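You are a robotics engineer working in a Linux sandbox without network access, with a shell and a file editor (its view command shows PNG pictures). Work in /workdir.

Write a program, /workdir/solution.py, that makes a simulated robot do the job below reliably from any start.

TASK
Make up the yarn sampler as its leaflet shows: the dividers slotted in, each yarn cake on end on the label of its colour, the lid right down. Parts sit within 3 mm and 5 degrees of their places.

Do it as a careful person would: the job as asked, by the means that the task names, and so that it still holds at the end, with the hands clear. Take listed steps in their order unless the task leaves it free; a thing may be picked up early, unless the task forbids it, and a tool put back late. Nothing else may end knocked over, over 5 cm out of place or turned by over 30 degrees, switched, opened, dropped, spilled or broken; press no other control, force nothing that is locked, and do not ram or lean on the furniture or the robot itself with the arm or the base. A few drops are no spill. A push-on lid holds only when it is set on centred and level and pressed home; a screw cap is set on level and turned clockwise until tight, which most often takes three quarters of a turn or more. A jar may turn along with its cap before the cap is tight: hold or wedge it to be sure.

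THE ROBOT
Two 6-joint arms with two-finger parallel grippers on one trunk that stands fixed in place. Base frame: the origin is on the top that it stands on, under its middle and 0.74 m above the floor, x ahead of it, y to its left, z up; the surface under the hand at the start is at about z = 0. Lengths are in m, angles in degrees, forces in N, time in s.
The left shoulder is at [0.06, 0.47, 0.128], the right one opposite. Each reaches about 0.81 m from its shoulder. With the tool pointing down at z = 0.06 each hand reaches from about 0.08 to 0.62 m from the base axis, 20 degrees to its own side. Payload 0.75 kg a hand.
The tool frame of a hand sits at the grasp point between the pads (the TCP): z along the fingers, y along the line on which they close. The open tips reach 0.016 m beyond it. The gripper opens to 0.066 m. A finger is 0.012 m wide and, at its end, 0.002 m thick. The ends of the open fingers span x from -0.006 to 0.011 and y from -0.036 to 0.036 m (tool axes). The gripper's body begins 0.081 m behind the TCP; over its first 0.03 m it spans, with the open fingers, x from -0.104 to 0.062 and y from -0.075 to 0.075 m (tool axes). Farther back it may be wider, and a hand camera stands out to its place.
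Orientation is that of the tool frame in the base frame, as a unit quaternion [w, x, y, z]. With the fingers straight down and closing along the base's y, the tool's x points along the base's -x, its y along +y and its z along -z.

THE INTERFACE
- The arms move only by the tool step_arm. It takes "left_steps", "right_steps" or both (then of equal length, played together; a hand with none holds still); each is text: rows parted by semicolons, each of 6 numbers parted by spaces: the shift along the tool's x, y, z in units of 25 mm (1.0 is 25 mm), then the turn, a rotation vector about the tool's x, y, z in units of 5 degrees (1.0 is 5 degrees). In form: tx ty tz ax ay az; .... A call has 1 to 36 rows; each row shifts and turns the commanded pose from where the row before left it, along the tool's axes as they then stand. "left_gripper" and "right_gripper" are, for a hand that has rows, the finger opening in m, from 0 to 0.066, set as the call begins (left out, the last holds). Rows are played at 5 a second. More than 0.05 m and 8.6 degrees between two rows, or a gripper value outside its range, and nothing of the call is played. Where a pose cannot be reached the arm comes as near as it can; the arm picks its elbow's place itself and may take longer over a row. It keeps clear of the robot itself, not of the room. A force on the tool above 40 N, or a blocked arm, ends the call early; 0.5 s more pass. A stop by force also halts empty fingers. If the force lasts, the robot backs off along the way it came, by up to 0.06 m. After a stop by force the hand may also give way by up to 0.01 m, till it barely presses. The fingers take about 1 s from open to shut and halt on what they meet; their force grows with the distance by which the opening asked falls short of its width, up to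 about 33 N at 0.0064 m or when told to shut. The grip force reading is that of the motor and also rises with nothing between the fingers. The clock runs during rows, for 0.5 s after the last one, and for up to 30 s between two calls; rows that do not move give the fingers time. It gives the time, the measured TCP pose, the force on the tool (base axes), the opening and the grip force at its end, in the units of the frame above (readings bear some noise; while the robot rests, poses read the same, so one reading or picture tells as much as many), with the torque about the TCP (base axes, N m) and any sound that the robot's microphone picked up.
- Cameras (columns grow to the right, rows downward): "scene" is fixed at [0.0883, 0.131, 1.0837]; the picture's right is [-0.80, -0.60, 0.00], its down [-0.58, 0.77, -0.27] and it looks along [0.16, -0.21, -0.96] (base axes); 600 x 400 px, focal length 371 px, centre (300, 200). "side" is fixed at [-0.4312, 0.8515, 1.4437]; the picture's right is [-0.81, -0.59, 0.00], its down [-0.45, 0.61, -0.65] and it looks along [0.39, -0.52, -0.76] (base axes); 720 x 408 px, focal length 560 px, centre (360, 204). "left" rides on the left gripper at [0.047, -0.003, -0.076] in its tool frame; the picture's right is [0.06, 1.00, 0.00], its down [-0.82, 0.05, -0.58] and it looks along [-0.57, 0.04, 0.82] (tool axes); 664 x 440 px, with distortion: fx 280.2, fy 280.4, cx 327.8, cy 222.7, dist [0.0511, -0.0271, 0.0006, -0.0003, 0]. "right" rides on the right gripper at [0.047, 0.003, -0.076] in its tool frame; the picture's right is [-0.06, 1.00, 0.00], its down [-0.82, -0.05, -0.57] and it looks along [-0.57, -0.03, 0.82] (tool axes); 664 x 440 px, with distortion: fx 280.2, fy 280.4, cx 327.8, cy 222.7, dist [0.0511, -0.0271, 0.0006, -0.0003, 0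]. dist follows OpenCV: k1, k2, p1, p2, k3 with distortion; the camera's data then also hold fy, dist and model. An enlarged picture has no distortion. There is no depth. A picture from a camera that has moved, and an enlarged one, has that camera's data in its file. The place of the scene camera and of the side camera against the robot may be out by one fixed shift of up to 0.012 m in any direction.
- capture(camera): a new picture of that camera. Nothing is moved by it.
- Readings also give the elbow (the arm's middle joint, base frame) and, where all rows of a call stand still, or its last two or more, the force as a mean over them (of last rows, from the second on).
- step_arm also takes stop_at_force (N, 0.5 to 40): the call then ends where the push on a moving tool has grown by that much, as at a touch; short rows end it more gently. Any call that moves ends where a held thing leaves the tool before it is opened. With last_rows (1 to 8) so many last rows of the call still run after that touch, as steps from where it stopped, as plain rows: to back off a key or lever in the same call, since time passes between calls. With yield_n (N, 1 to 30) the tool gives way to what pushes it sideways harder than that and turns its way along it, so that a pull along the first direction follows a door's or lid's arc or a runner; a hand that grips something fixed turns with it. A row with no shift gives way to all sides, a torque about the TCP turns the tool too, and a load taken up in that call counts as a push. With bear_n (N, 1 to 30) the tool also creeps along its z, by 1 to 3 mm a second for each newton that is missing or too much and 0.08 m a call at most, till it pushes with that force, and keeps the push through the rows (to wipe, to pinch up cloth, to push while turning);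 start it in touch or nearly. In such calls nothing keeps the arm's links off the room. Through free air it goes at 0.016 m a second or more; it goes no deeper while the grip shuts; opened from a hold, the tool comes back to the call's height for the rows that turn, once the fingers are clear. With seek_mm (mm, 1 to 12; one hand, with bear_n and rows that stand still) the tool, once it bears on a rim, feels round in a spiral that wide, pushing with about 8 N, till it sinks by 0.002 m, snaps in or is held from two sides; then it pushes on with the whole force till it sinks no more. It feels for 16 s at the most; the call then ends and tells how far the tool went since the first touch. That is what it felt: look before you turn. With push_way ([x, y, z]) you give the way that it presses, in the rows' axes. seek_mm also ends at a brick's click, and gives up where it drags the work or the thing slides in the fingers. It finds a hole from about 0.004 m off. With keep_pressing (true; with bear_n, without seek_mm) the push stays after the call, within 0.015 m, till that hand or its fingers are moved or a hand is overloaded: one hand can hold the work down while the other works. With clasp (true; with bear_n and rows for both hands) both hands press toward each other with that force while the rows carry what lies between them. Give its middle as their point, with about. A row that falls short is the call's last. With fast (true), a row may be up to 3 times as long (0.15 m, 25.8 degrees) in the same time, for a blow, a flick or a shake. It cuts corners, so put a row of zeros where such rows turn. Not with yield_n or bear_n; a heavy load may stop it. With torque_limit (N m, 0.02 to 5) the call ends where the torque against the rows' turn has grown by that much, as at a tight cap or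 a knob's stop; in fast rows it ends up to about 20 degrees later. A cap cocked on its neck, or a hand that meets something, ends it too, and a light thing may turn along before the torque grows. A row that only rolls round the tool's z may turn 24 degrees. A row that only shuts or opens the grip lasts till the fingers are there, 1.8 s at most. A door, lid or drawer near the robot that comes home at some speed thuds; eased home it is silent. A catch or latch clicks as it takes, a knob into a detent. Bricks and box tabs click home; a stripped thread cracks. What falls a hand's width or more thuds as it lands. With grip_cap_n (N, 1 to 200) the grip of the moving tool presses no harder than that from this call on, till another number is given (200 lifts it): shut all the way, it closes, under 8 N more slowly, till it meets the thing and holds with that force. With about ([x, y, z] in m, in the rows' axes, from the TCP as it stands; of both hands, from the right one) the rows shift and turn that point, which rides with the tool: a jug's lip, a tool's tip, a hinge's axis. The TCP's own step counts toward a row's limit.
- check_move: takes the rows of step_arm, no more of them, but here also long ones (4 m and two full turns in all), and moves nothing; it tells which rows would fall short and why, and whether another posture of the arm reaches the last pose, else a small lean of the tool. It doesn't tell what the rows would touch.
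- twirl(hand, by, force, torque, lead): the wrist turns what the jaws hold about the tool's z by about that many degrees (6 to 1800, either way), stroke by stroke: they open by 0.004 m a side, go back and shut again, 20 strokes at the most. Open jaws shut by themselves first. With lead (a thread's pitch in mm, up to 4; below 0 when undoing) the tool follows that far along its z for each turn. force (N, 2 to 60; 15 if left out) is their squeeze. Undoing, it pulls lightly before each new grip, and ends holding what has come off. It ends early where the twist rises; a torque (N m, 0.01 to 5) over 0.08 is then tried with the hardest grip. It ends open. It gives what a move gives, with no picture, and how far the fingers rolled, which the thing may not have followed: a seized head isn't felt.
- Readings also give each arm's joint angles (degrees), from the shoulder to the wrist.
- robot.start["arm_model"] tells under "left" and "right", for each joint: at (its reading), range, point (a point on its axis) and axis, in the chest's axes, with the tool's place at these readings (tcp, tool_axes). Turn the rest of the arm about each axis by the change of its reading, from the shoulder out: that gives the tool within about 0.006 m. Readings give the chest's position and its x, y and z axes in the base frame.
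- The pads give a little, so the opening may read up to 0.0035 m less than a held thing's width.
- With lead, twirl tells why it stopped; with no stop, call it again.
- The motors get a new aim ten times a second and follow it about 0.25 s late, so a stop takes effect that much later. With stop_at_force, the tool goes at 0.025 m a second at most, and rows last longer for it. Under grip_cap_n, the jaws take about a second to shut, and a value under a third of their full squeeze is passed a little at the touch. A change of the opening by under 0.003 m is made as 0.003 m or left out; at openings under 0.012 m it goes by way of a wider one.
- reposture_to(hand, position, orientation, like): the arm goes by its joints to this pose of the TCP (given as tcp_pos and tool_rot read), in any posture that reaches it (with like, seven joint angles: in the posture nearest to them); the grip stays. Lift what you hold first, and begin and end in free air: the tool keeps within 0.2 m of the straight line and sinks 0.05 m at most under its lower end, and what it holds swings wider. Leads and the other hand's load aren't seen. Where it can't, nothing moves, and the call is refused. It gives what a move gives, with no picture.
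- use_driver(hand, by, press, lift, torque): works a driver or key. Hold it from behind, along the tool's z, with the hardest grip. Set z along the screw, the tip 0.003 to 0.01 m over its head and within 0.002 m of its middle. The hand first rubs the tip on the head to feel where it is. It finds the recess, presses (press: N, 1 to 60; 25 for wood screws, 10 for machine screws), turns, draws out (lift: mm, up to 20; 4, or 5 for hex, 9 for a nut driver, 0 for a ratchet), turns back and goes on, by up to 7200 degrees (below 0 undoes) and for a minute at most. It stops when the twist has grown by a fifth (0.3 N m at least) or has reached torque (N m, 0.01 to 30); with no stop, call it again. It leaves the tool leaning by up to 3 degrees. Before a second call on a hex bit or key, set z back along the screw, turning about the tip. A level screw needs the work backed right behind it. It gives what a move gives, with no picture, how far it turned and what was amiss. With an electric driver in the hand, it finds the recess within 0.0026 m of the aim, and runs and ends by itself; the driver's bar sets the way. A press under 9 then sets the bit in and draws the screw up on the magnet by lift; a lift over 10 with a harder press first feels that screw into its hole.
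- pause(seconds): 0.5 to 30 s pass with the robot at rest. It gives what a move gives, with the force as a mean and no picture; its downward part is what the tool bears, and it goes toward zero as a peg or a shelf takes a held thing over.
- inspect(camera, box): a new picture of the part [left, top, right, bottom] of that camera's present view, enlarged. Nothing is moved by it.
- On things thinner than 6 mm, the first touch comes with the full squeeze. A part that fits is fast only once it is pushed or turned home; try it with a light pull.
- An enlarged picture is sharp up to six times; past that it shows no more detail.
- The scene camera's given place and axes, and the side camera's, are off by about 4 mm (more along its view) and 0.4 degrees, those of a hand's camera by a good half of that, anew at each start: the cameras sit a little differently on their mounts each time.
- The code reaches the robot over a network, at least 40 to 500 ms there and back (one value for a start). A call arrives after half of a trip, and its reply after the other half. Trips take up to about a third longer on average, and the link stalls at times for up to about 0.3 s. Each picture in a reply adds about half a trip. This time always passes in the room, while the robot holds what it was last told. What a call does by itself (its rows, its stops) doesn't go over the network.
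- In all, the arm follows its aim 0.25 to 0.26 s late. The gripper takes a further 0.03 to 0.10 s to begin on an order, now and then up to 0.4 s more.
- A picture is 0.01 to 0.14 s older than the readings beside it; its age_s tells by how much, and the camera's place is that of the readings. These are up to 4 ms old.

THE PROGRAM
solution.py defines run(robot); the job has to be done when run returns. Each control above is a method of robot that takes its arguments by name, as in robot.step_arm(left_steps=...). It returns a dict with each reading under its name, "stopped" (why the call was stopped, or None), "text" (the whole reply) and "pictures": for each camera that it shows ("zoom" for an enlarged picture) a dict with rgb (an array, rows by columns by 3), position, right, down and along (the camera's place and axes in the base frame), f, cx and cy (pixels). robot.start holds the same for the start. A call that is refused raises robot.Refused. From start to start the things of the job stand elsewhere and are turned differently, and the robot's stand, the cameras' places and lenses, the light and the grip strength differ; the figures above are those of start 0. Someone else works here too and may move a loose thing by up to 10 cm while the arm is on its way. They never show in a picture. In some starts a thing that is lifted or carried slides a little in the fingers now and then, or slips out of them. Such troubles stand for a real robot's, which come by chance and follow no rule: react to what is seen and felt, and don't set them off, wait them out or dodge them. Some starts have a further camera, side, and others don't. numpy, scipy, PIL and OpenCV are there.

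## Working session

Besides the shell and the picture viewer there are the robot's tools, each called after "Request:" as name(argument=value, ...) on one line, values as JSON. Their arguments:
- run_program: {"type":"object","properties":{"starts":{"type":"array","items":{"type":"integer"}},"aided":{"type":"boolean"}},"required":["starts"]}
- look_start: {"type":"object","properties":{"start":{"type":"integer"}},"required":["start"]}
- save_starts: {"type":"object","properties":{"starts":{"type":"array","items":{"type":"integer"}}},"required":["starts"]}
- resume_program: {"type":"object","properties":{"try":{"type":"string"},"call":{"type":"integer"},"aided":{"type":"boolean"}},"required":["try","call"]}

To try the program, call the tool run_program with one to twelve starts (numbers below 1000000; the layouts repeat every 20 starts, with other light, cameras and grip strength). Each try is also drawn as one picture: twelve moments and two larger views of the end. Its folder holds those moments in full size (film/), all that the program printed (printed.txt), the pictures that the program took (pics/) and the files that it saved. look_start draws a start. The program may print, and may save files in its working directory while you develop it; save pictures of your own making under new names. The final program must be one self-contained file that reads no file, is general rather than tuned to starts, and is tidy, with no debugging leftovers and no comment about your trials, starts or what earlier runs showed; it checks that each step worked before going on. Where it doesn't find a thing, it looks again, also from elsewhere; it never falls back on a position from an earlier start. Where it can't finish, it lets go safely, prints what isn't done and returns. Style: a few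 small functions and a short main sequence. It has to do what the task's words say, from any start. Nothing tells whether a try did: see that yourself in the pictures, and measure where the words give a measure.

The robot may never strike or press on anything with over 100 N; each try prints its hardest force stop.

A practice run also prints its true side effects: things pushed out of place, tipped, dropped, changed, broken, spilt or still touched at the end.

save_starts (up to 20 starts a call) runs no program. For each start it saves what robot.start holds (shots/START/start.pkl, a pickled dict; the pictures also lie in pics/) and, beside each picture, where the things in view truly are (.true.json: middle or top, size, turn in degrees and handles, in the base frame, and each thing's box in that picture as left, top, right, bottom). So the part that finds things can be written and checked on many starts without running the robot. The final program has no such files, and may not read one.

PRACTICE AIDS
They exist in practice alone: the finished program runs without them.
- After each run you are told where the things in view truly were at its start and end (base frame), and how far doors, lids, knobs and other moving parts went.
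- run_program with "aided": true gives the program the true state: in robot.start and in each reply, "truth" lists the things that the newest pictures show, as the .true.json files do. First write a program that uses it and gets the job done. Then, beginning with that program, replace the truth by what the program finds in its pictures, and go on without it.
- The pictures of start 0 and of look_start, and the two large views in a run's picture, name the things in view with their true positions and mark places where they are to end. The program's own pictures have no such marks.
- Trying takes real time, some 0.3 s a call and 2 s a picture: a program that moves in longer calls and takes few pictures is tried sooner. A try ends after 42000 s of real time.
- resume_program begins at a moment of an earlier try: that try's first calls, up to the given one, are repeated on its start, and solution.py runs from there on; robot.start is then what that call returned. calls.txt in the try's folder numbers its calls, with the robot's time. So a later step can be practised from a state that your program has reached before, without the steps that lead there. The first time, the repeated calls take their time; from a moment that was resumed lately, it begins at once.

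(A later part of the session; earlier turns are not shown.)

Request:
run_program(starts=[107,128,149,171,194,215,220,241,262,283,304,339])

```text
start 107: the program ran to its end; ended at 494 s after 271 calls; force stops 0; side effects: none; picture: runs/021_start107/film.png
truly, at the start (base frame, m): pale divider middle [0.198, 0.068, 0.027], turned -90.0 degrees; dark divider middle [0.475, 0.068, 0.027], turned -90.0 degrees; pale divider middle [0.198, -0.156, 0.027], turned -90.0 degrees; dark divider middle [0.475, -0.156, 0.027], turned -90.0 degrees; sample cake middle [0.333, -0.383, 0.033], turned -90.0 degrees; sample cake middle [0.415, -0.219, 0.033], turned -50.0 degrees; sample cake middle [0.251, -0.301, 0.033], turned -10.0 degrees; sample cake middle [0.415, -0.383, 0.033], turned 30.0 degrees; sample cake middle [0.251, -0.219, 0.033], turned 70.0 degrees; sample cake middle [0.333, -0.219, 0.033], turned 110.0 degrees; sample cake middle [0.415, -0.301, 0.033], turned 150.0 degrees; sample cake middle [0.251, -0.383, 0.033], turned -170.0 degrees; sample cake middle [0.333, -0.301, 0.033], turned -130.0 degrees; sampler lid middle [0.351, 0.294, 0.041], turned 96.0 degrees; finishing basket middle [0.625, 0.725, 0.04], turned -90.0 degrees; yellow baby jumper middle [0.622, 0.741, 0.029], its own corners (two of the hem, then the upper outer ends) [[0.581, 0.812, 0.006], [0.688, 0.63, 0.009], [0.673, 0.77, 0.008], [0.665, 0.769, 0.005]], the middle of its top edge [0.659, 0.798, 0.019], 21% lying open
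truly, at the end (base frame, m): pale divider middle [0.364, -0.043, 0.032], turned -90.0 degrees; dark divider middle [0.334, -0.011, 0.032], turned 0.0 degrees; pale divider middle [0.304, -0.043, 0.032], turned -90.0 degrees; dark divider middle [0.334, -0.076, 0.032], turned -180.0 degrees; sample cake middle [0.325, -0.423, 0.033], turned -89.0 degrees; sample cake middle [0.415, -0.219, 0.033], turned -50.0 degrees; sample cake middle [0.251, -0.301, 0.033], turned -10.0 degrees; sample cake middle [0.415, -0.383, 0.033], turned 30.0 degrees; sample cake middle [0.251, -0.219, 0.033], turned 70.0 degrees; sample cake middle [0.333, -0.219, 0.033], turned 110.0 degrees; sample cake middle [0.415, -0.301, 0.033], turned 150.0 degrees; sample cake middle [0.251, -0.383, 0.033], turned -170.0 degrees; sample cake middle [0.333, -0.301, 0.033], turned -130.0 degrees; sampler lid middle [0.351, 0.294, 0.041], turned 96.0 degrees; sampler box middle [0.334, -0.044, 0.028], turned -90.0 degrees; sampler board middle [0.34, -0.044, 0.011], turned -90.0 degrees
Setback: the red cake is not where it should be
   !! stopped 247 stopped (right hand): the arm was blocked (upper arm on something outside); the commanded po
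Setback: row 3 steps farther than a row can; nothing moved
Setback: row 3 steps farther than a row can; nothing moved
Setback: row 3 steps farther than a row can; nothing moved
Setback: row 3 steps farther than a row can; nothing moved
Setback: row 3 steps farther than a row can; nothing moved
Setback: row 3 steps farther than a row can; nothing moved
Not done: the red cake, the orange cake, the yellow cake, the green cake, the teal cake, the blue cake, the pu

start 128: the program ran to its end; ended at 1383 s after 744 calls; force stops 0; side effects: none; picture: runs/021_start128/film.png
truly, at the start (base frame, m): pale divider middle [0.198, 0.068, 0.027], turned -90.0 degrees; dark divider middle [0.475, 0.068, 0.027], turned -90.0 degrees; pale divider middle [0.198, -0.156, 0.027], turned -90.0 degrees; dark divider middle [0.475, -0.156, 0.027], turned -90.0 degrees; sample cake middle [0.333, -0.383, 0.033], turned -90.0 degrees; sample cake middle [0.415, -0.219, 0.033], turned -50.0 degrees; sample cake middle [0.251, -0.301, 0.033], turned -10.0 degrees; sample cake middle [0.415, -0.383, 0.033], turned 30.0 degrees; sample cake middle [0.251, -0.219, 0.033], turned 70.0 degrees; sample cake middle [0.333, -0.219, 0.033], turned 110.0 degrees; sample cake middle [0.415, -0.301, 0.033], turned 150.0 degrees; sample cake middle [0.251, -0.383, 0.033], turned -170.0 degrees; sample cake middle [0.333, -0.301, 0.033], turned -130.0 degrees; sampler lid middle [0.335, 0.221, 0.041], turned -90.0 degrees; finishing basket middle [0.625, 0.725, 0.04], turned -90.0 degrees; yellow baby jumper middle [0.622, 0.741, 0.029], its own corners (two of the hem, then the upper outer ends) [[0.581, 0.812, 0.006], [0.688, 0.63, 0.009], [0.673, 0.77, 0.008],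 [0.665, 0.769, 0.005]], the middle of its top edge [0.659, 0.798, 0.019], 21% lying open
truly, at the end (base frame, m): pale divider middle [0.365, -0.043, 0.032], turned -90.0 degrees; dark divider middle [0.335, -0.011, 0.032], turned 0.0 degrees; pale divider middle [0.305, -0.043, 0.032], turned -90.0 degrees; dark divider middle [0.335, -0.075, 0.032], turned -180.0 degrees; sample cake middle [0.394, 0.021, 0.038], turned -60.0 degrees; sample cake middle [0.396, -0.043, 0.038], turned -43.0 degrees; sample cake middle [0.396, -0.107, 0.038], turned -11.0 degrees; sample cake middle [0.336, 0.021, 0.038], turned 59.0 degrees; sample cake middle [0.336, -0.042, 0.038], turned 59.0 degrees; sample cake middle [0.336, -0.107, 0.038], turned 110.0 degrees; sample cake middle [0.277, 0.022, 0.038], turned 167.0 degrees; sample cake middle [0.276, -0.043, 0.038], turned -149.0 degrees; sample cake middle [0.277, -0.107, 0.038], turned -120.0 degrees; sampler lid middle [0.335, -0.043, 0.063], turned -90.0 degrees; yellow baby jumper middle [0.622, 0.741, 0.029], its own corners (two of the hem, then the upper outer ends) [[0.581, 0.812, 0.006], [0.688, 0.63, 0.009], [0.673, 0.77, 0.008], [0.665, 0.769, 0.005]], the middle of its top edge [0.659, 0.798, 0.019], 21% lying open; finishing basket middle [0.625, 0.725, 0.04], turned -90.0 degrees
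The sampler is made up.

start 149: the program ran to its end; ended at 1124 s after 630 calls; force stops 0; side effects: none; picture: runs/021_start149/film.png
truly, at the start (base frame, m): pale divider middle [0.198, 0.068, 0.027], turned -90.0 degrees; dark divider middle [0.475, 0.068, 0.027], turned -90.0 degrees; pale divider middle [0.198, -0.156, 0.027], turned -90.0 degrees; dark divider middle [0.475, -0.156, 0.027], turned -90.0 degrees; sample cake middle [0.333, -0.383, 0.033], turned -90.0 degrees; sample cake middle [0.42, -0.207, 0.033], turned 86.0 degrees; sample cake middle [0.251, -0.301, 0.033], turned -10.0 degrees; sample cake middle [0.415, -0.383, 0.033], turned 30.0 degrees; sample cake middle [0.24, -0.2, 0.033], turned -90.0 degrees; sample cake middle [0.333, -0.219, 0.033], turned 110.0 degrees; sample cake middle [0.415, -0.301, 0.033], turned 150.0 degrees; sample cake middle [0.251, -0.383, 0.033], turned -170.0 degrees; sample cake middle [0.333, -0.301, 0.033], turned -130.0 degrees; sampler lid middle [0.337, 0.253, 0.041], turned -83.0 degrees; finishing basket middle [0.625, 0.725, 0.04], turned -90.0 degrees; yellow baby jumper middle [0.622, 0.741, 0.029], its own corners (two of the hem, then the upper outer ends) [[0.581, 0.812, 0.006], [0.688, 0.63, 0.009], [0.673, 0.77, 0.008], [0.665, 0.769, 0.005]], the middle of its top edge [0.659, 0.798, 0.019], 21% lying open
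truly, at the end (base frame, m): pale divider middle [0.304, -0.044, 0.032], turned -90.0 degrees; dark divider middle [0.334, -0.012, 0.032], turned 0.0 degrees; pale divider middle [0.364, -0.044, 0.032], turned -90.0 degrees; dark divider middle [0.334, -0.076, 0.032], turned -180.0 degrees; sample cake middle [0.395, 0.02, 0.038], turned -67.0 degrees; sample cake middle [0.394, -0.044, 0.038], turned 93.0 degrees; sample cake middle [0.395, -0.107, 0.038], turned -10.0 degrees; sample cake middle [0.335, 0.021, 0.038], turned 58.0 degrees; sample cake middle [0.335, -0.044, 0.038], turned -104.0 degrees; sample cake middle [0.334, -0.107, 0.038], turned 109.0 degrees; sample cake middle [0.275, 0.02, 0.038], turned 166.0 degrees; sample cake middle [0.275, -0.044, 0.038], turned -152.0 degrees; sample cake middle [0.275, -0.108, 0.038], turned -120.0 degrees; sampler lid middle [0.334, -0.044, 0.063], turned -90.0 degrees; yellow baby jumper middle [0.622, 0.741, 0.029], its own corners (two of the hem, then the upper outer ends) [[0.581, 0.812, 0.006], [0.688, 0.63, 0.009], [0.673, 0.77, 0.008], [0.665, 0.769, 0.005]], the middle of its top edge [0.659, 0.798, 0.019], 21% lying open; finishing basket middle [0.625, 0.725, 0.04], turned -90.0 degrees
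The sampler is made up.

start 171: the program ran to its end; ended at 1011 s after 656 calls; force stops 0; side effects: none; picture: runs/021_start171/film.png
truly, at the start (base frame, m): pale divider middle [0.198, 0.068, 0.027], turned -90.0 degrees; dark divider middle [0.475, 0.068, 0.027], turned -90.0 degrees; pale divider middle [0.198, -0.156, 0.027], turned -90.0 degrees; dark divider middle [0.475, -0.156, 0.027], turned -90.0 degrees; sample cake middle [0.333, -0.383, 0.033], turned -90.0 degrees; sample cake middle [0.415, -0.219, 0.033], turned -50.0 degrees; sample cake middle [0.251, -0.301, 0.033], turned -10.0 degrees; sample cake middle [0.415, -0.383, 0.033], turned 30.0 degrees; sample cake middle [0.251, -0.219, 0.033], turned 70.0 degrees; sample cake middle [0.333, -0.219, 0.033], turned 110.0 degrees; sample cake middle [0.415, -0.301, 0.033], turned 150.0 degrees; sample cake middle [0.251, -0.383, 0.033], turned -170.0 degrees; sample cake middle [0.333, -0.301, 0.033], turned -130.0 degrees; sampler lid middle [0.36, 0.318, 0.041], turned 42.0 degrees; yellow baby jumper middle [0.622, 0.741, 0.029], its own corners (two of the hem, then the upper outer ends) [[0.58, 0.812, 0.006], [0.688, 0.631, 0.009], [0.673, 0.771, 0.008], [0.665, 0.769, 0.005]], the middle of its top edge [0.659, 0.798, 0.019], 21% lying open; finishing basket middle [0.625, 0.725, 0.04], turned -90.0 degrees
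truly, at the end (base frame, m): pale divider middle [0.304, -0.045, 0.032], turned -90.0 degrees; dark divider middle [0.334, -0.012, 0.032], turned 0.0 degrees; pale divider middle [0.364, -0.045, 0.032], turned -90.0 degrees; dark divider middle [0.334, -0.076, 0.032], turned -180.0 degrees; sample cake middle [0.394, 0.02, 0.038], turned -68.0 degrees; sample cake middle [0.395, -0.045, 0.038], turned -44.0 degrees; sample cake middle [0.395, -0.108, 0.038], turned -12.0 degrees; sample cake middle [0.333, 0.02, 0.038], turned 56.0 degrees; sample cake middle [0.334, -0.045, 0.038], turned 58.0 degrees; sample cake middle [0.334, -0.109, 0.038], turned 108.0 degrees; sample cake middle [0.274, 0.019, 0.038], turned 165.0 degrees; sample cake middle [0.273, -0.045, 0.038], turned -155.0 degrees; sample cake middle [0.274, -0.109, 0.038], turned -121.0 degrees; sampler lid middle [0.334, -0.045, 0.063], turned 90.0 degrees; yellow baby jumper middle [0.622, 0.741, 0.029], its own corners (two of the hem, then the upper outer ends) [[0.58, 0.812, 0.006], [0.688, 0.631, 0.009], [0.673, 0.771, 0.008], [0.665, 0.769, 0.005]], the middle of its top edge [0.659, 0.798, 0.019], 21% lying open; finishing basket middle [0.625, 0.725, 0.04], turned -90.0 degrees
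The sampler is made up.

start 194: the program ran to its end; ended at 537 s after 277 calls; force stops 0; side effects: pressed on wallx- with the arm or base; picture: runs/021_start194/film.png
truly, at the start (base frame, m): pale divider middle [0.198, 0.068, 0.027], turned -90.0 degrees; dark divider middle [0.475, 0.068, 0.027], turned -90.0 degrees; pale divider middle [0.198, -0.156, 0.027], turned -90.0 degrees; dark divider middle [0.475, -0.156, 0.027], turned -90.0 degrees; sample cake middle [0.333, -0.383, 0.033], turned -90.0 degrees; sample cake middle [0.415, -0.219, 0.033], turned -50.0 degrees; sample cake middle [0.251, -0.301, 0.033], turned -10.0 degrees; sample cake middle [0.431, -0.378, 0.033], turned 105.0 degrees; sample cake middle [0.251, -0.219, 0.033], turned 70.0 degrees; sample cake middle [0.333, -0.219, 0.033], turned 110.0 degrees; sample cake middle [0.415, -0.301, 0.033], turned 150.0 degrees; sample cake middle [0.251, -0.383, 0.033], turned -170.0 degrees; sample cake middle [0.333, -0.301, 0.033], turned -130.0 degrees; sampler lid middle [0.394, 0.297, 0.041], turned -176.0 degrees; sampler box middle [0.335, -0.044, 0.028], turned -90.0 degrees; sampler board middle [0.34, -0.044, 0.011], turned -90.0 degrees
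truly, at the end (base frame, m): pale divider middle [0.304, -0.045, 0.032], turned -90.0 degrees; dark divider middle [0.334, -0.013, 0.032], turned 0.0 degrees; pale divider middle [0.364, -0.045, 0.032], turned -90.0 degrees; dark divider middle [0.334, -0.077, 0.032], turned -180.0 degrees; sample cake middle [0.308, -0.366, 0.033], turned -86.0 degrees; sample cake middle [0.415, -0.219, 0.033], turned -50.0 degrees; sample cake middle [0.251, -0.301, 0.033], turned -10.0 degrees; sample cake middle [0.431, -0.378, 0.033], turned 105.0 degrees; sample cake middle [0.251, -0.219, 0.033], turned 70.0 degrees; sample cake middle [0.333, -0.219, 0.033], turned 110.0 degrees; sample cake middle [0.415, -0.301, 0.033], turned 150.0 degrees; sample cake middle [0.251, -0.383, 0.033], turned -170.0 degrees; sample cake middle [0.333, -0.301, 0.033], turned -130.0 degrees; sampler lid middle [0.394, 0.297, 0.041], turned -176.0 degrees; sampler box middle [0.334, -0.044, 0.028], turned -90.0 degrees; sampler board middle [0.34, -0.044, 0.011], turned -90.0 degrees
Setback: the red cake is not where it should be
   !! stopped 253 stopped (right hand): the arm was blocked (upper arm on something outside); the commanded po
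Setback: row 3 steps farther than a row can; nothing moved
Setback: row 3 steps farther than a row can; nothing moved
Setback: row 3 steps farther than a row can; nothing moved
Setback: row 3 steps farther than a row can; nothing moved
Setback: row 3 steps farther than a row can; nothing moved
Setback: row 3 steps farther than a row can; nothing moved
Not done: the red cake, the orange cake, the yellow cake, the green cake, the teal cake, the blue cake, the pu

start 215: the program ran to its end; ended at 399 s after 208 calls; force stops 0; side effects: none; picture: runs/021_start215/film.png
truly, at the start (base frame, m): pale divider middle [0.198, 0.068, 0.027], turned -90.0 degrees; dark divider middle [0.475, 0.068, 0.027], turned -90.0 degrees; pale divider middle [0.198, -0.156, 0.027], turned -90.0 degrees; dark divider middle [0.475, -0.156, 0.027], turned -90.0 degrees; sample cake middle [0.333, -0.383, 0.033], turned -90.0 degrees; sample cake middle [0.427, -0.209, 0.033], turned 156.0 degrees; sample cake middle [0.251, -0.301, 0.033], turned -10.0 degrees; sample cake middle [0.415, -0.383, 0.033], turned 30.0 degrees; sample cake middle [0.251, -0.219, 0.033], turned 70.0 degrees; sample cake middle [0.333, -0.219, 0.033], turned 110.0 degrees; sample cake middle [0.415, -0.301, 0.033], turned 150.0 degrees; sample cake middle [0.251, -0.383, 0.033], turned -170.0 degrees; sample cake middle [0.333, -0.301, 0.033], turned -130.0 degrees; sampler lid middle [0.335, 0.221, 0.041], turned -90.0 degrees; yellow baby jumper middle [0.622, 0.741, 0.029], its own corners (two of the hem, then the upper outer ends) [[0.58, 0.812, 0.006], [0.688, 0.631, 0.009], [0.673, 0.771, 0.008], [0.665, 0.769, 0.005]], the middle of its top edge [0.659, 0.798, 0.019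], 21% lying open; finishing basket middle [0.625, 0.725, 0.04], turned -90.0 degrees
truly, at the end (base frame, m): pale divider middle [0.364, -0.043, 0.032], turned -90.0 degrees; dark divider middle [0.475, 0.065, 0.027], turned -90.0 degrees; pale divider middle [0.304, -0.044, 0.032], turned -90.0 degrees; dark divider middle [0.475, -0.156, 0.027], turned -90.0 degrees; sample cake middle [0.333, -0.383, 0.033], turned -90.0 degrees; sample cake middle [0.427, -0.209, 0.033], turned 156.0 degrees; sample cake middle [0.251, -0.301, 0.033], turned -10.0 degrees; sample cake middle [0.415, -0.383, 0.033], turned 30.0 degrees; sample cake middle [0.251, -0.219, 0.033], turned 70.0 degrees; sample cake middle [0.333, -0.219, 0.033], turned 110.0 degrees; sample cake middle [0.415, -0.301, 0.033], turned 150.0 degrees; sample cake middle [0.251, -0.383, 0.033], turned -170.0 degrees; sample cake middle [0.333, -0.301, 0.033], turned -130.0 degrees; sampler lid middle [0.335, 0.221, 0.041], turned -90.0 degrees; sampler box middle [0.335, -0.043, 0.028], turned -90.0 degrees; sampler board middle [0.34, -0.044, 0.011], turned -90.0 degrees
Setback: the dark divider is not where it should be
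   !! stopped 184 stopped (right hand): the arm was blocked (upper arm on something outside); the commanded po
Setback: row 3 steps farther than a row can; nothing moved
Setback: row 3 steps farther than a row can; nothing moved
Setback: row 3 steps farther than a row can; nothing moved
Setback: row 3 steps farther than a row can; nothing moved
Setback: row 3 steps farther than a row can; nothing moved
Setback: row 3 steps farther than a row can; nothing moved
Not done: a dark divider, a dark divider, the red cake, the orange cake, the yellow cake, the green cake, the

start 220: the program ran to its end; ended at 1045 s after 652 calls; force stops 0; side effects: none; picture: runs/021_start220/film.png
truly, at the start (base frame, m): pale divider middle [0.198, 0.068, 0.027], turned -90.0 degrees; dark divider middle [0.475, 0.068, 0.027], turned -90.0 degrees; pale divider middle [0.198, -0.156, 0.027], turned -90.0 degrees; dark divider middle [0.475, -0.156, 0.027], turned -90.0 degrees; sample cake middle [0.333, -0.383, 0.033], turned -90.0 degrees; sample cake middle [0.415, -0.219, 0.033], turned -50.0 degrees; sample cake middle [0.251, -0.301, 0.033], turned -10.0 degrees; sample cake middle [0.415, -0.383, 0.033], turned 30.0 degrees; sample cake middle [0.258, -0.202, 0.033], turned 85.0 degrees; sample cake middle [0.333, -0.219, 0.033], turned 110.0 degrees; sample cake middle [0.415, -0.301, 0.033], turned 150.0 degrees; sample cake middle [0.251, -0.383, 0.033], turned -170.0 degrees; sample cake middle [0.333, -0.301, 0.033], turned -130.0 degrees; sampler lid middle [0.332, 0.303, 0.041], turned -173.0 degrees; sampler box middle [0.335, -0.044, 0.028], turned -90.0 degrees; sampler board middle [0.34, -0.044, 0.011], turned -90.0 degrees
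truly, at the end (base frame, m): pale divider middle [0.364, -0.043, 0.032], turned -90.0 degrees; dark divider middle [0.334, -0.011, 0.032], turned 0.0 degrees; pale divider middle [0.304, -0.043, 0.032], turned -90.0 degrees; dark divider middle [0.334, -0.076, 0.032], turned -180.0 degrees; sample cake middle [0.394, 0.021, 0.038], turned -67.0 degrees; sample cake middle [0.394, -0.044, 0.038], turned -43.0 degrees; sample cake middle [0.395, -0.107, 0.038], turned -12.0 degrees; sample cake middle [0.333, 0.021, 0.038], turned 57.0 degrees; sample cake middle [0.333, -0.043, 0.038], turned 73.0 degrees; sample cake middle [0.334, -0.107, 0.038], turned 108.0 degrees; sample cake middle [0.274, 0.021, 0.038], turned 166.0 degrees; sample cake middle [0.274, -0.044, 0.038], turned -153.0 degrees; sample cake middle [0.274, -0.107, 0.038], turned -122.0 degrees; sampler lid middle [0.334, -0.043, 0.063], turned 90.0 degrees; yellow baby jumper middle [0.622, 0.741, 0.029], its own corners (two of the hem, then the upper outer ends) [[0.581, 0.812, 0.006], [0.688, 0.63, 0.009], [0.673, 0.77, 0.008], [0.665, 0.769, 0.005]], the middle of its top edge [0.659, 0.798, 0.019], 21% lying open; finishing basket middle [0.625, 0.725, 0.04], turned -90.0 degrees
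The sampler is made up.

start 241: the program ran to its end; ended at 971 s after 600 calls; force stops 0; side effects: none; picture: runs/021_start241/film.png
truly, at the start (base frame, m): pale divider middle [0.198, 0.068, 0.027], turned -90.0 degrees; dark divider middle [0.475, 0.068, 0.027], turned -90.0 degrees; pale divider middle [0.198, -0.156, 0.027], turned -90.0 degrees; dark divider middle [0.475, -0.156, 0.027], turned -90.0 degrees; sample cake middle [0.333, -0.383, 0.033], turned -90.0 degrees; sample cake middle [0.415, -0.219, 0.033], turned -50.0 degrees; sample cake middle [0.251, -0.301, 0.033], turned -10.0 degrees; sample cake middle [0.415, -0.383, 0.033], turned 30.0 degrees; sample cake middle [0.251, -0.219, 0.033], turned 70.0 degrees; sample cake middle [0.333, -0.219, 0.033], turned 110.0 degrees; sample cake middle [0.415, -0.301, 0.033], turned 150.0 degrees; sample cake middle [0.251, -0.383, 0.033], turned -170.0 degrees; sample cake middle [0.333, -0.301, 0.033], turned -130.0 degrees; sampler lid middle [0.335, 0.25, 0.041], turned -172.0 degrees; finishing basket middle [0.625, 0.725, 0.04], turned -90.0 degrees; yellow baby jumper middle [0.622, 0.741, 0.029], its own corners (two of the hem, then the upper outer ends) [[0.581, 0.812, 0.006], [0.688, 0.63, 0.009], [0.673, 0.77, 0.008], [0.665, 0.769, 0.005]], the middle of its top edge [0.659, 0.798, 0.019], 21% lying open
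truly, at the end (base frame, m): pale divider middle [0.364, -0.045, 0.032], turned -90.0 degrees; dark divider middle [0.334, -0.012, 0.032], turned 0.0 degrees; pale divider middle [0.304, -0.045, 0.032], turned -90.0 degrees; dark divider middle [0.334, -0.076, 0.032], turned -180.0 degrees; sample cake middle [0.395, 0.019, 0.038], turned -68.0 degrees; sample cake middle [0.395, -0.044, 0.038], turned -43.0 degrees; sample cake middle [0.394, -0.108, 0.038], turned -11.0 degrees; sample cake middle [0.335, 0.019, 0.038], turned 57.0 degrees; sample cake middle [0.334, -0.044, 0.038], turned 58.0 degrees; sample cake middle [0.334, -0.108, 0.038], turned 109.0 degrees; sample cake middle [0.275, 0.019, 0.038], turned 166.0 degrees; sample cake middle [0.274, -0.045, 0.038], turned -152.0 degrees; sample cake middle [0.274, -0.108, 0.038], turned -121.0 degrees; sampler lid middle [0.334, -0.045, 0.063], turned 90.0 degrees; yellow baby jumper middle [0.622, 0.741, 0.029], its own corners (two of the hem, then the upper outer ends) [[0.581, 0.812, 0.006], [0.688, 0.63, 0.009], [0.673, 0.77, 0.008], [0.665, 0.769, 0.005]], the middle of its top edge [0.659, 0.798, 0.019], 21% lying open; finishing basket middle [0.625, 0.725, 0.04], turned -90.0 degrees
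The sampler is made up.

start 262: the program ran to its end; ended at 1066 s after 636 calls; force stops 0; side effects: none; picture: runs/021_start262/film.png
truly, at the start (base frame, m): pale divider middle [0.198, 0.068, 0.027], turned -90.0 degrees; dark divider middle [0.475, 0.068, 0.027], turned -90.0 degrees; pale divider middle [0.198, -0.156, 0.027], turned -90.0 degrees; dark divider middle [0.475, -0.156, 0.027], turned -90.0 degrees; sample cake middle [0.333, -0.383, 0.033], turned -90.0 degrees; sample cake middle [0.415, -0.219, 0.033], turned -50.0 degrees; sample cake middle [0.251, -0.301, 0.033], turned -10.0 degrees; sample cake middle [0.415, -0.383, 0.033], turned 30.0 degrees; sample cake middle [0.251, -0.219, 0.033], turned 70.0 degrees; sample cake middle [0.333, -0.219, 0.033], turned 110.0 degrees; sample cake middle [0.425, -0.302, 0.033], turned -76.0 degrees; sample cake middle [0.251, -0.383, 0.033], turned -170.0 degrees; sample cake middle [0.333, -0.301, 0.033], turned -130.0 degrees; sampler lid middle [0.306, 0.305, 0.041], turned -156.0 degrees; sampler box middle [0.335, -0.044, 0.028], turned -90.0 degrees; sampler board middle [0.34, -0.044, 0.011], turned -90.0 degrees
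truly, at the end (base frame, m): pale divider middle [0.304, -0.043, 0.032], turned -90.0 degrees; dark divider middle [0.334, -0.011, 0.032], turned 0.0 degrees; pale divider middle [0.364, -0.043, 0.032], turned -90.0 degrees; dark divider middle [0.334, -0.075, 0.032], turned -180.0 degrees; sample cake middle [0.393, 0.021, 0.038], turned -65.0 degrees; sample cake middle [0.395, -0.043, 0.038], turned -43.0 degrees; sample cake middle [0.393, -0.108, 0.038], turned -11.0 degrees; sample cake middle [0.335, 0.021, 0.038], turned 55.0 degrees; sample cake middle [0.334, -0.044, 0.038], turned 57.0 degrees; sample cake middle [0.334, -0.108, 0.038], turned 109.0 degrees; sample cake middle [0.275, 0.022, 0.038], turned -59.0 degrees; sample cake middle [0.275, -0.043, 0.038], turned -152.0 degrees; sample cake middle [0.274, -0.107, 0.038], turned -120.0 degrees; sampler lid middle [0.333, -0.043, 0.063], turned 90.0 degrees; yellow baby jumper middle [0.622, 0.741, 0.029], its own corners (two of the hem, then the upper outer ends) [[0.581, 0.812, 0.006], [0.688, 0.63, 0.009], [0.673, 0.77, 0.008], [0.665, 0.769, 0.005]], the middle of its top edge [0.659, 0.798, 0.019], 21% lying open; finishing basket middle [0.625, 0.725, 0.04], turned -90.0 degrees
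The sampler is made up.

start 283: the program ran to its end; ended at 1092 s after 643 calls; force stops 0; side effects: none; picture: runs/021_start283/film.png
truly, at the start (base frame, m): pale divider middle [0.198, 0.068, 0.027], turned -90.0 degrees; dark divider middle [0.475, 0.068, 0.027], turned -90.0 degrees; pale divider middle [0.198, -0.156, 0.027], turned -90.0 degrees; dark divider middle [0.475, -0.156, 0.027], turned -90.0 degrees; sample cake middle [0.333, -0.383, 0.033], turned -90.0 degrees; sample cake middle [0.415, -0.219, 0.033], turned -50.0 degrees; sample cake middle [0.251, -0.301, 0.033], turned -10.0 degrees; sample cake middle [0.415, -0.383, 0.033], turned 30.0 degrees; sample cake middle [0.251, -0.219, 0.033], turned 70.0 degrees; sample cake middle [0.333, -0.219, 0.033], turned 110.0 degrees; sample cake middle [0.415, -0.301, 0.033], turned 150.0 degrees; sample cake middle [0.251, -0.383, 0.033], turned -170.0 degrees; sample cake middle [0.333, -0.301, 0.033], turned -130.0 degrees; sampler lid middle [0.281, 0.294, 0.041], turned -15.0 degrees; finishing basket middle [0.625, 0.725, 0.04], turned -90.0 degrees; yellow baby jumper middle [0.622, 0.741, 0.029], its own corners (two of the hem, then the upper outer ends) [[0.581, 0.812, 0.006], [0.688, 0.63, 0.009], [0.673, 0.77, 0.008], [0.665, 0.769, 0.005]], the middle of its top edge [0.659, 0.798, 0.019], 21% lying open
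truly, at the end (base frame, m): pale divider middle [0.305, -0.045, 0.032], turned -90.0 degrees; dark divider middle [0.334, -0.012, 0.032], turned 0.0 degrees; pale divider middle [0.365, -0.045, 0.032], turned -90.0 degrees; dark divider middle [0.335, -0.076, 0.032], turned 180.0 degrees; sample cake middle [0.395, 0.019, 0.038], turned -66.0 degrees; sample cake middle [0.394, -0.044, 0.038], turned -42.0 degrees; sample cake middle [0.395, -0.108, 0.038], turned -11.0 degrees; sample cake middle [0.334, 0.02, 0.038], turned 58.0 degrees; sample cake middle [0.335, -0.045, 0.038], turned 59.0 degrees; sample cake middle [0.335, -0.107, 0.038], turned 109.0 degrees; sample cake middle [0.275, 0.021, 0.038], turned 166.0 degrees; sample cake middle [0.274, -0.044, 0.038], turned -152.0 degrees; sample cake middle [0.275, -0.108, 0.038], turned -120.0 degrees; sampler lid middle [0.334, -0.044, 0.063], turned -90.0 degrees; yellow baby jumper middle [0.622, 0.741, 0.029], its own corners (two of the hem, then the upper outer ends) [[0.581, 0.812, 0.006], [0.688, 0.63, 0.009], [0.673, 0.77, 0.008], [0.665, 0.769, 0.005]], the middle of its top edge [0.659, 0.798, 0.019], 21% lying open; finishing basket middle [0.625, 0.725, 0.04], turned -90.0 degrees
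The sampler is made up.

start 304: the program ran to its end; ended at 984 s after 587 calls; force stops 0; side effects: none; picture: runs/021_start304/film.png
truly, at the start (base frame, m): pale divider middle [0.198, 0.068, 0.027], turned -90.0 degrees; dark divider middle [0.475, 0.068, 0.027], turned -90.0 degrees; pale divider middle [0.198, -0.156, 0.027], turned -90.0 degrees; dark divider middle [0.475, -0.156, 0.027], turned -90.0 degrees; sample cake middle [0.333, -0.383, 0.033], turned -90.0 degrees; sample cake middle [0.415, -0.219, 0.033], turned -50.0 degrees; sample cake middle [0.251, -0.301, 0.033], turned -10.0 degrees; sample cake middle [0.415, -0.383, 0.033], turned 30.0 degrees; sample cake middle [0.251, -0.219, 0.033], turned 70.0 degrees; sample cake middle [0.333, -0.219, 0.033], turned 110.0 degrees; sample cake middle [0.415, -0.301, 0.033], turned 150.0 degrees; sample cake middle [0.251, -0.383, 0.033], turned -170.0 degrees; sample cake middle [0.334, -0.317, 0.033], turned 177.0 degrees; sampler lid middle [0.335, 0.221, 0.041], turned -90.0 degrees; finishing basket middle [0.625, 0.725, 0.04], turned -90.0 degrees; yellow baby jumper middle [0.622, 0.741, 0.029], its own corners (two of the hem, then the upper outer ends) [[0.581, 0.812, 0.006], [0.688, 0.63, 0.009], [0.673, 0.77, 0.008], [0.665, 0.769, 0.005]], the middle of its top edge [0.659, 0.798, 0.019], 21% lying open
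truly, at the end (base frame, m): pale divider middle [0.364, -0.044, 0.032], turned -90.0 degrees; dark divider middle [0.334, -0.012, 0.032], turned 0.0 degrees; pale divider middle [0.304, -0.044, 0.032], turned -90.0 degrees; dark divider middle [0.334, -0.075, 0.032], turned 180.0 degrees; sample cake middle [0.395, 0.021, 0.038], turned -86.0 degrees; sample cake middle [0.395, -0.043, 0.038], turned -43.0 degrees; sample cake middle [0.395, -0.108, 0.038], turned -11.0 degrees; sample cake middle [0.335, 0.021, 0.038], turned 57.0 degrees; sample cake middle [0.336, -0.043, 0.038], turned 59.0 degrees; sample cake middle [0.333, -0.109, 0.038], turned 109.0 degrees; sample cake middle [0.274, 0.021, 0.038], turned 166.0 degrees; sample cake middle [0.274, -0.043, 0.038], turned -152.0 degrees; sample cake middle [0.274, -0.108, 0.038], turned -171.0 degrees; sampler lid middle [0.333, -0.043, 0.063], turned -90.0 degrees; yellow baby jumper middle [0.622, 0.741, 0.029], its own corners (two of the hem, then the upper outer ends) [[0.581, 0.812, 0.006], [0.688, 0.63, 0.009], [0.673, 0.77, 0.008], [0.665, 0.769, 0.005]], the middle of its top edge [0.659, 0.798, 0.019], 21% lying open; finishing basket middle [0.625, 0.725, 0.04], turned -90.0 degrees
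The sampler is made up.

start 339: the program ran to its end; ended at 1057 s after 577 calls; force stops 0; side effects: none; picture: runs/021_start339/film.png
truly, at the start (base frame, m): pale divider middle [0.198, 0.068, 0.027], turned -90.0 degrees; dark divider middle [0.475, 0.068, 0.027], turned -90.0 degrees; pale divider middle [0.198, -0.156, 0.027], turned -90.0 degrees; dark divider middle [0.475, -0.156, 0.027], turned -90.0 degrees; sample cake middle [0.333, -0.383, 0.033], turned -90.0 degrees; sample cake middle [0.415, -0.219, 0.033], turned -50.0 degrees; sample cake middle [0.251, -0.301, 0.033], turned -10.0 degrees; sample cake middle [0.415, -0.383, 0.033], turned 30.0 degrees; sample cake middle [0.251, -0.219, 0.033], turned 70.0 degrees; sample cake middle [0.333, -0.219, 0.033], turned 110.0 degrees; sample cake middle [0.415, -0.301, 0.033], turned 150.0 degrees; sample cake middle [0.251, -0.383, 0.033], turned -170.0 degrees; sample cake middle [0.333, -0.301, 0.033], turned -130.0 degrees; sampler lid middle [0.335, 0.221, 0.041], turned -90.0 degrees; finishing basket middle [0.625, 0.725, 0.04], turned -90.0 degrees; yellow baby jumper middle [0.622, 0.741, 0.029], its own corners (two of the hem, then the upper outer ends) [[0.58, 0.812, 0.006], [0.688, 0.631, 0.009], [0.673, 0.771, 0.008], [0.665, 0.769, 0.005]], the middle of its top edge [0.659, 0.798, 0.019], 21% lying open
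truly, at the end (base frame, m): pale divider middle [0.364, -0.043, 0.032], turned -90.0 degrees; dark divider middle [0.334, -0.011, 0.032], turned 0.0 degrees; pale divider middle [0.304, -0.044, 0.032], turned -90.0 degrees; dark divider middle [0.334, -0.075, 0.032], turned -180.0 degrees; sample cake middle [0.394, 0.02, 0.038], turned -65.0 degrees; sample cake middle [0.394, -0.041, 0.038], turned -42.0 degrees; sample cake middle [0.395, -0.108, 0.038], turned -10.0 degrees; sample cake middle [0.335, 0.022, 0.038], turned 58.0 degrees; sample cake middle [0.334, -0.043, 0.038], turned 59.0 degrees; sample cake middle [0.335, -0.106, 0.038], turned 110.0 degrees; sample cake middle [0.274, 0.02, 0.038], turned 168.0 degrees; sample cake middle [0.275, -0.043, 0.038], turned -151.0 degrees; sample cake middle [0.275, -0.107, 0.038], turned -119.0 degrees; sampler lid middle [0.333, -0.042, 0.063], turned -90.0 degrees; yellow baby jumper middle [0.622, 0.741, 0.029], its own corners (two of the hem, then the upper outer ends) [[0.58, 0.812, 0.006], [0.688, 0.631, 0.009], [0.673, 0.771, 0.008], [0.665, 0.769, 0.005]], the middle of its top edge [0.659, 0.798, 0.019], 21% lying open; finishing basket middle [0.625, 0.725, 0.04], turned -90.0 degrees
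The sampler is made up.
```

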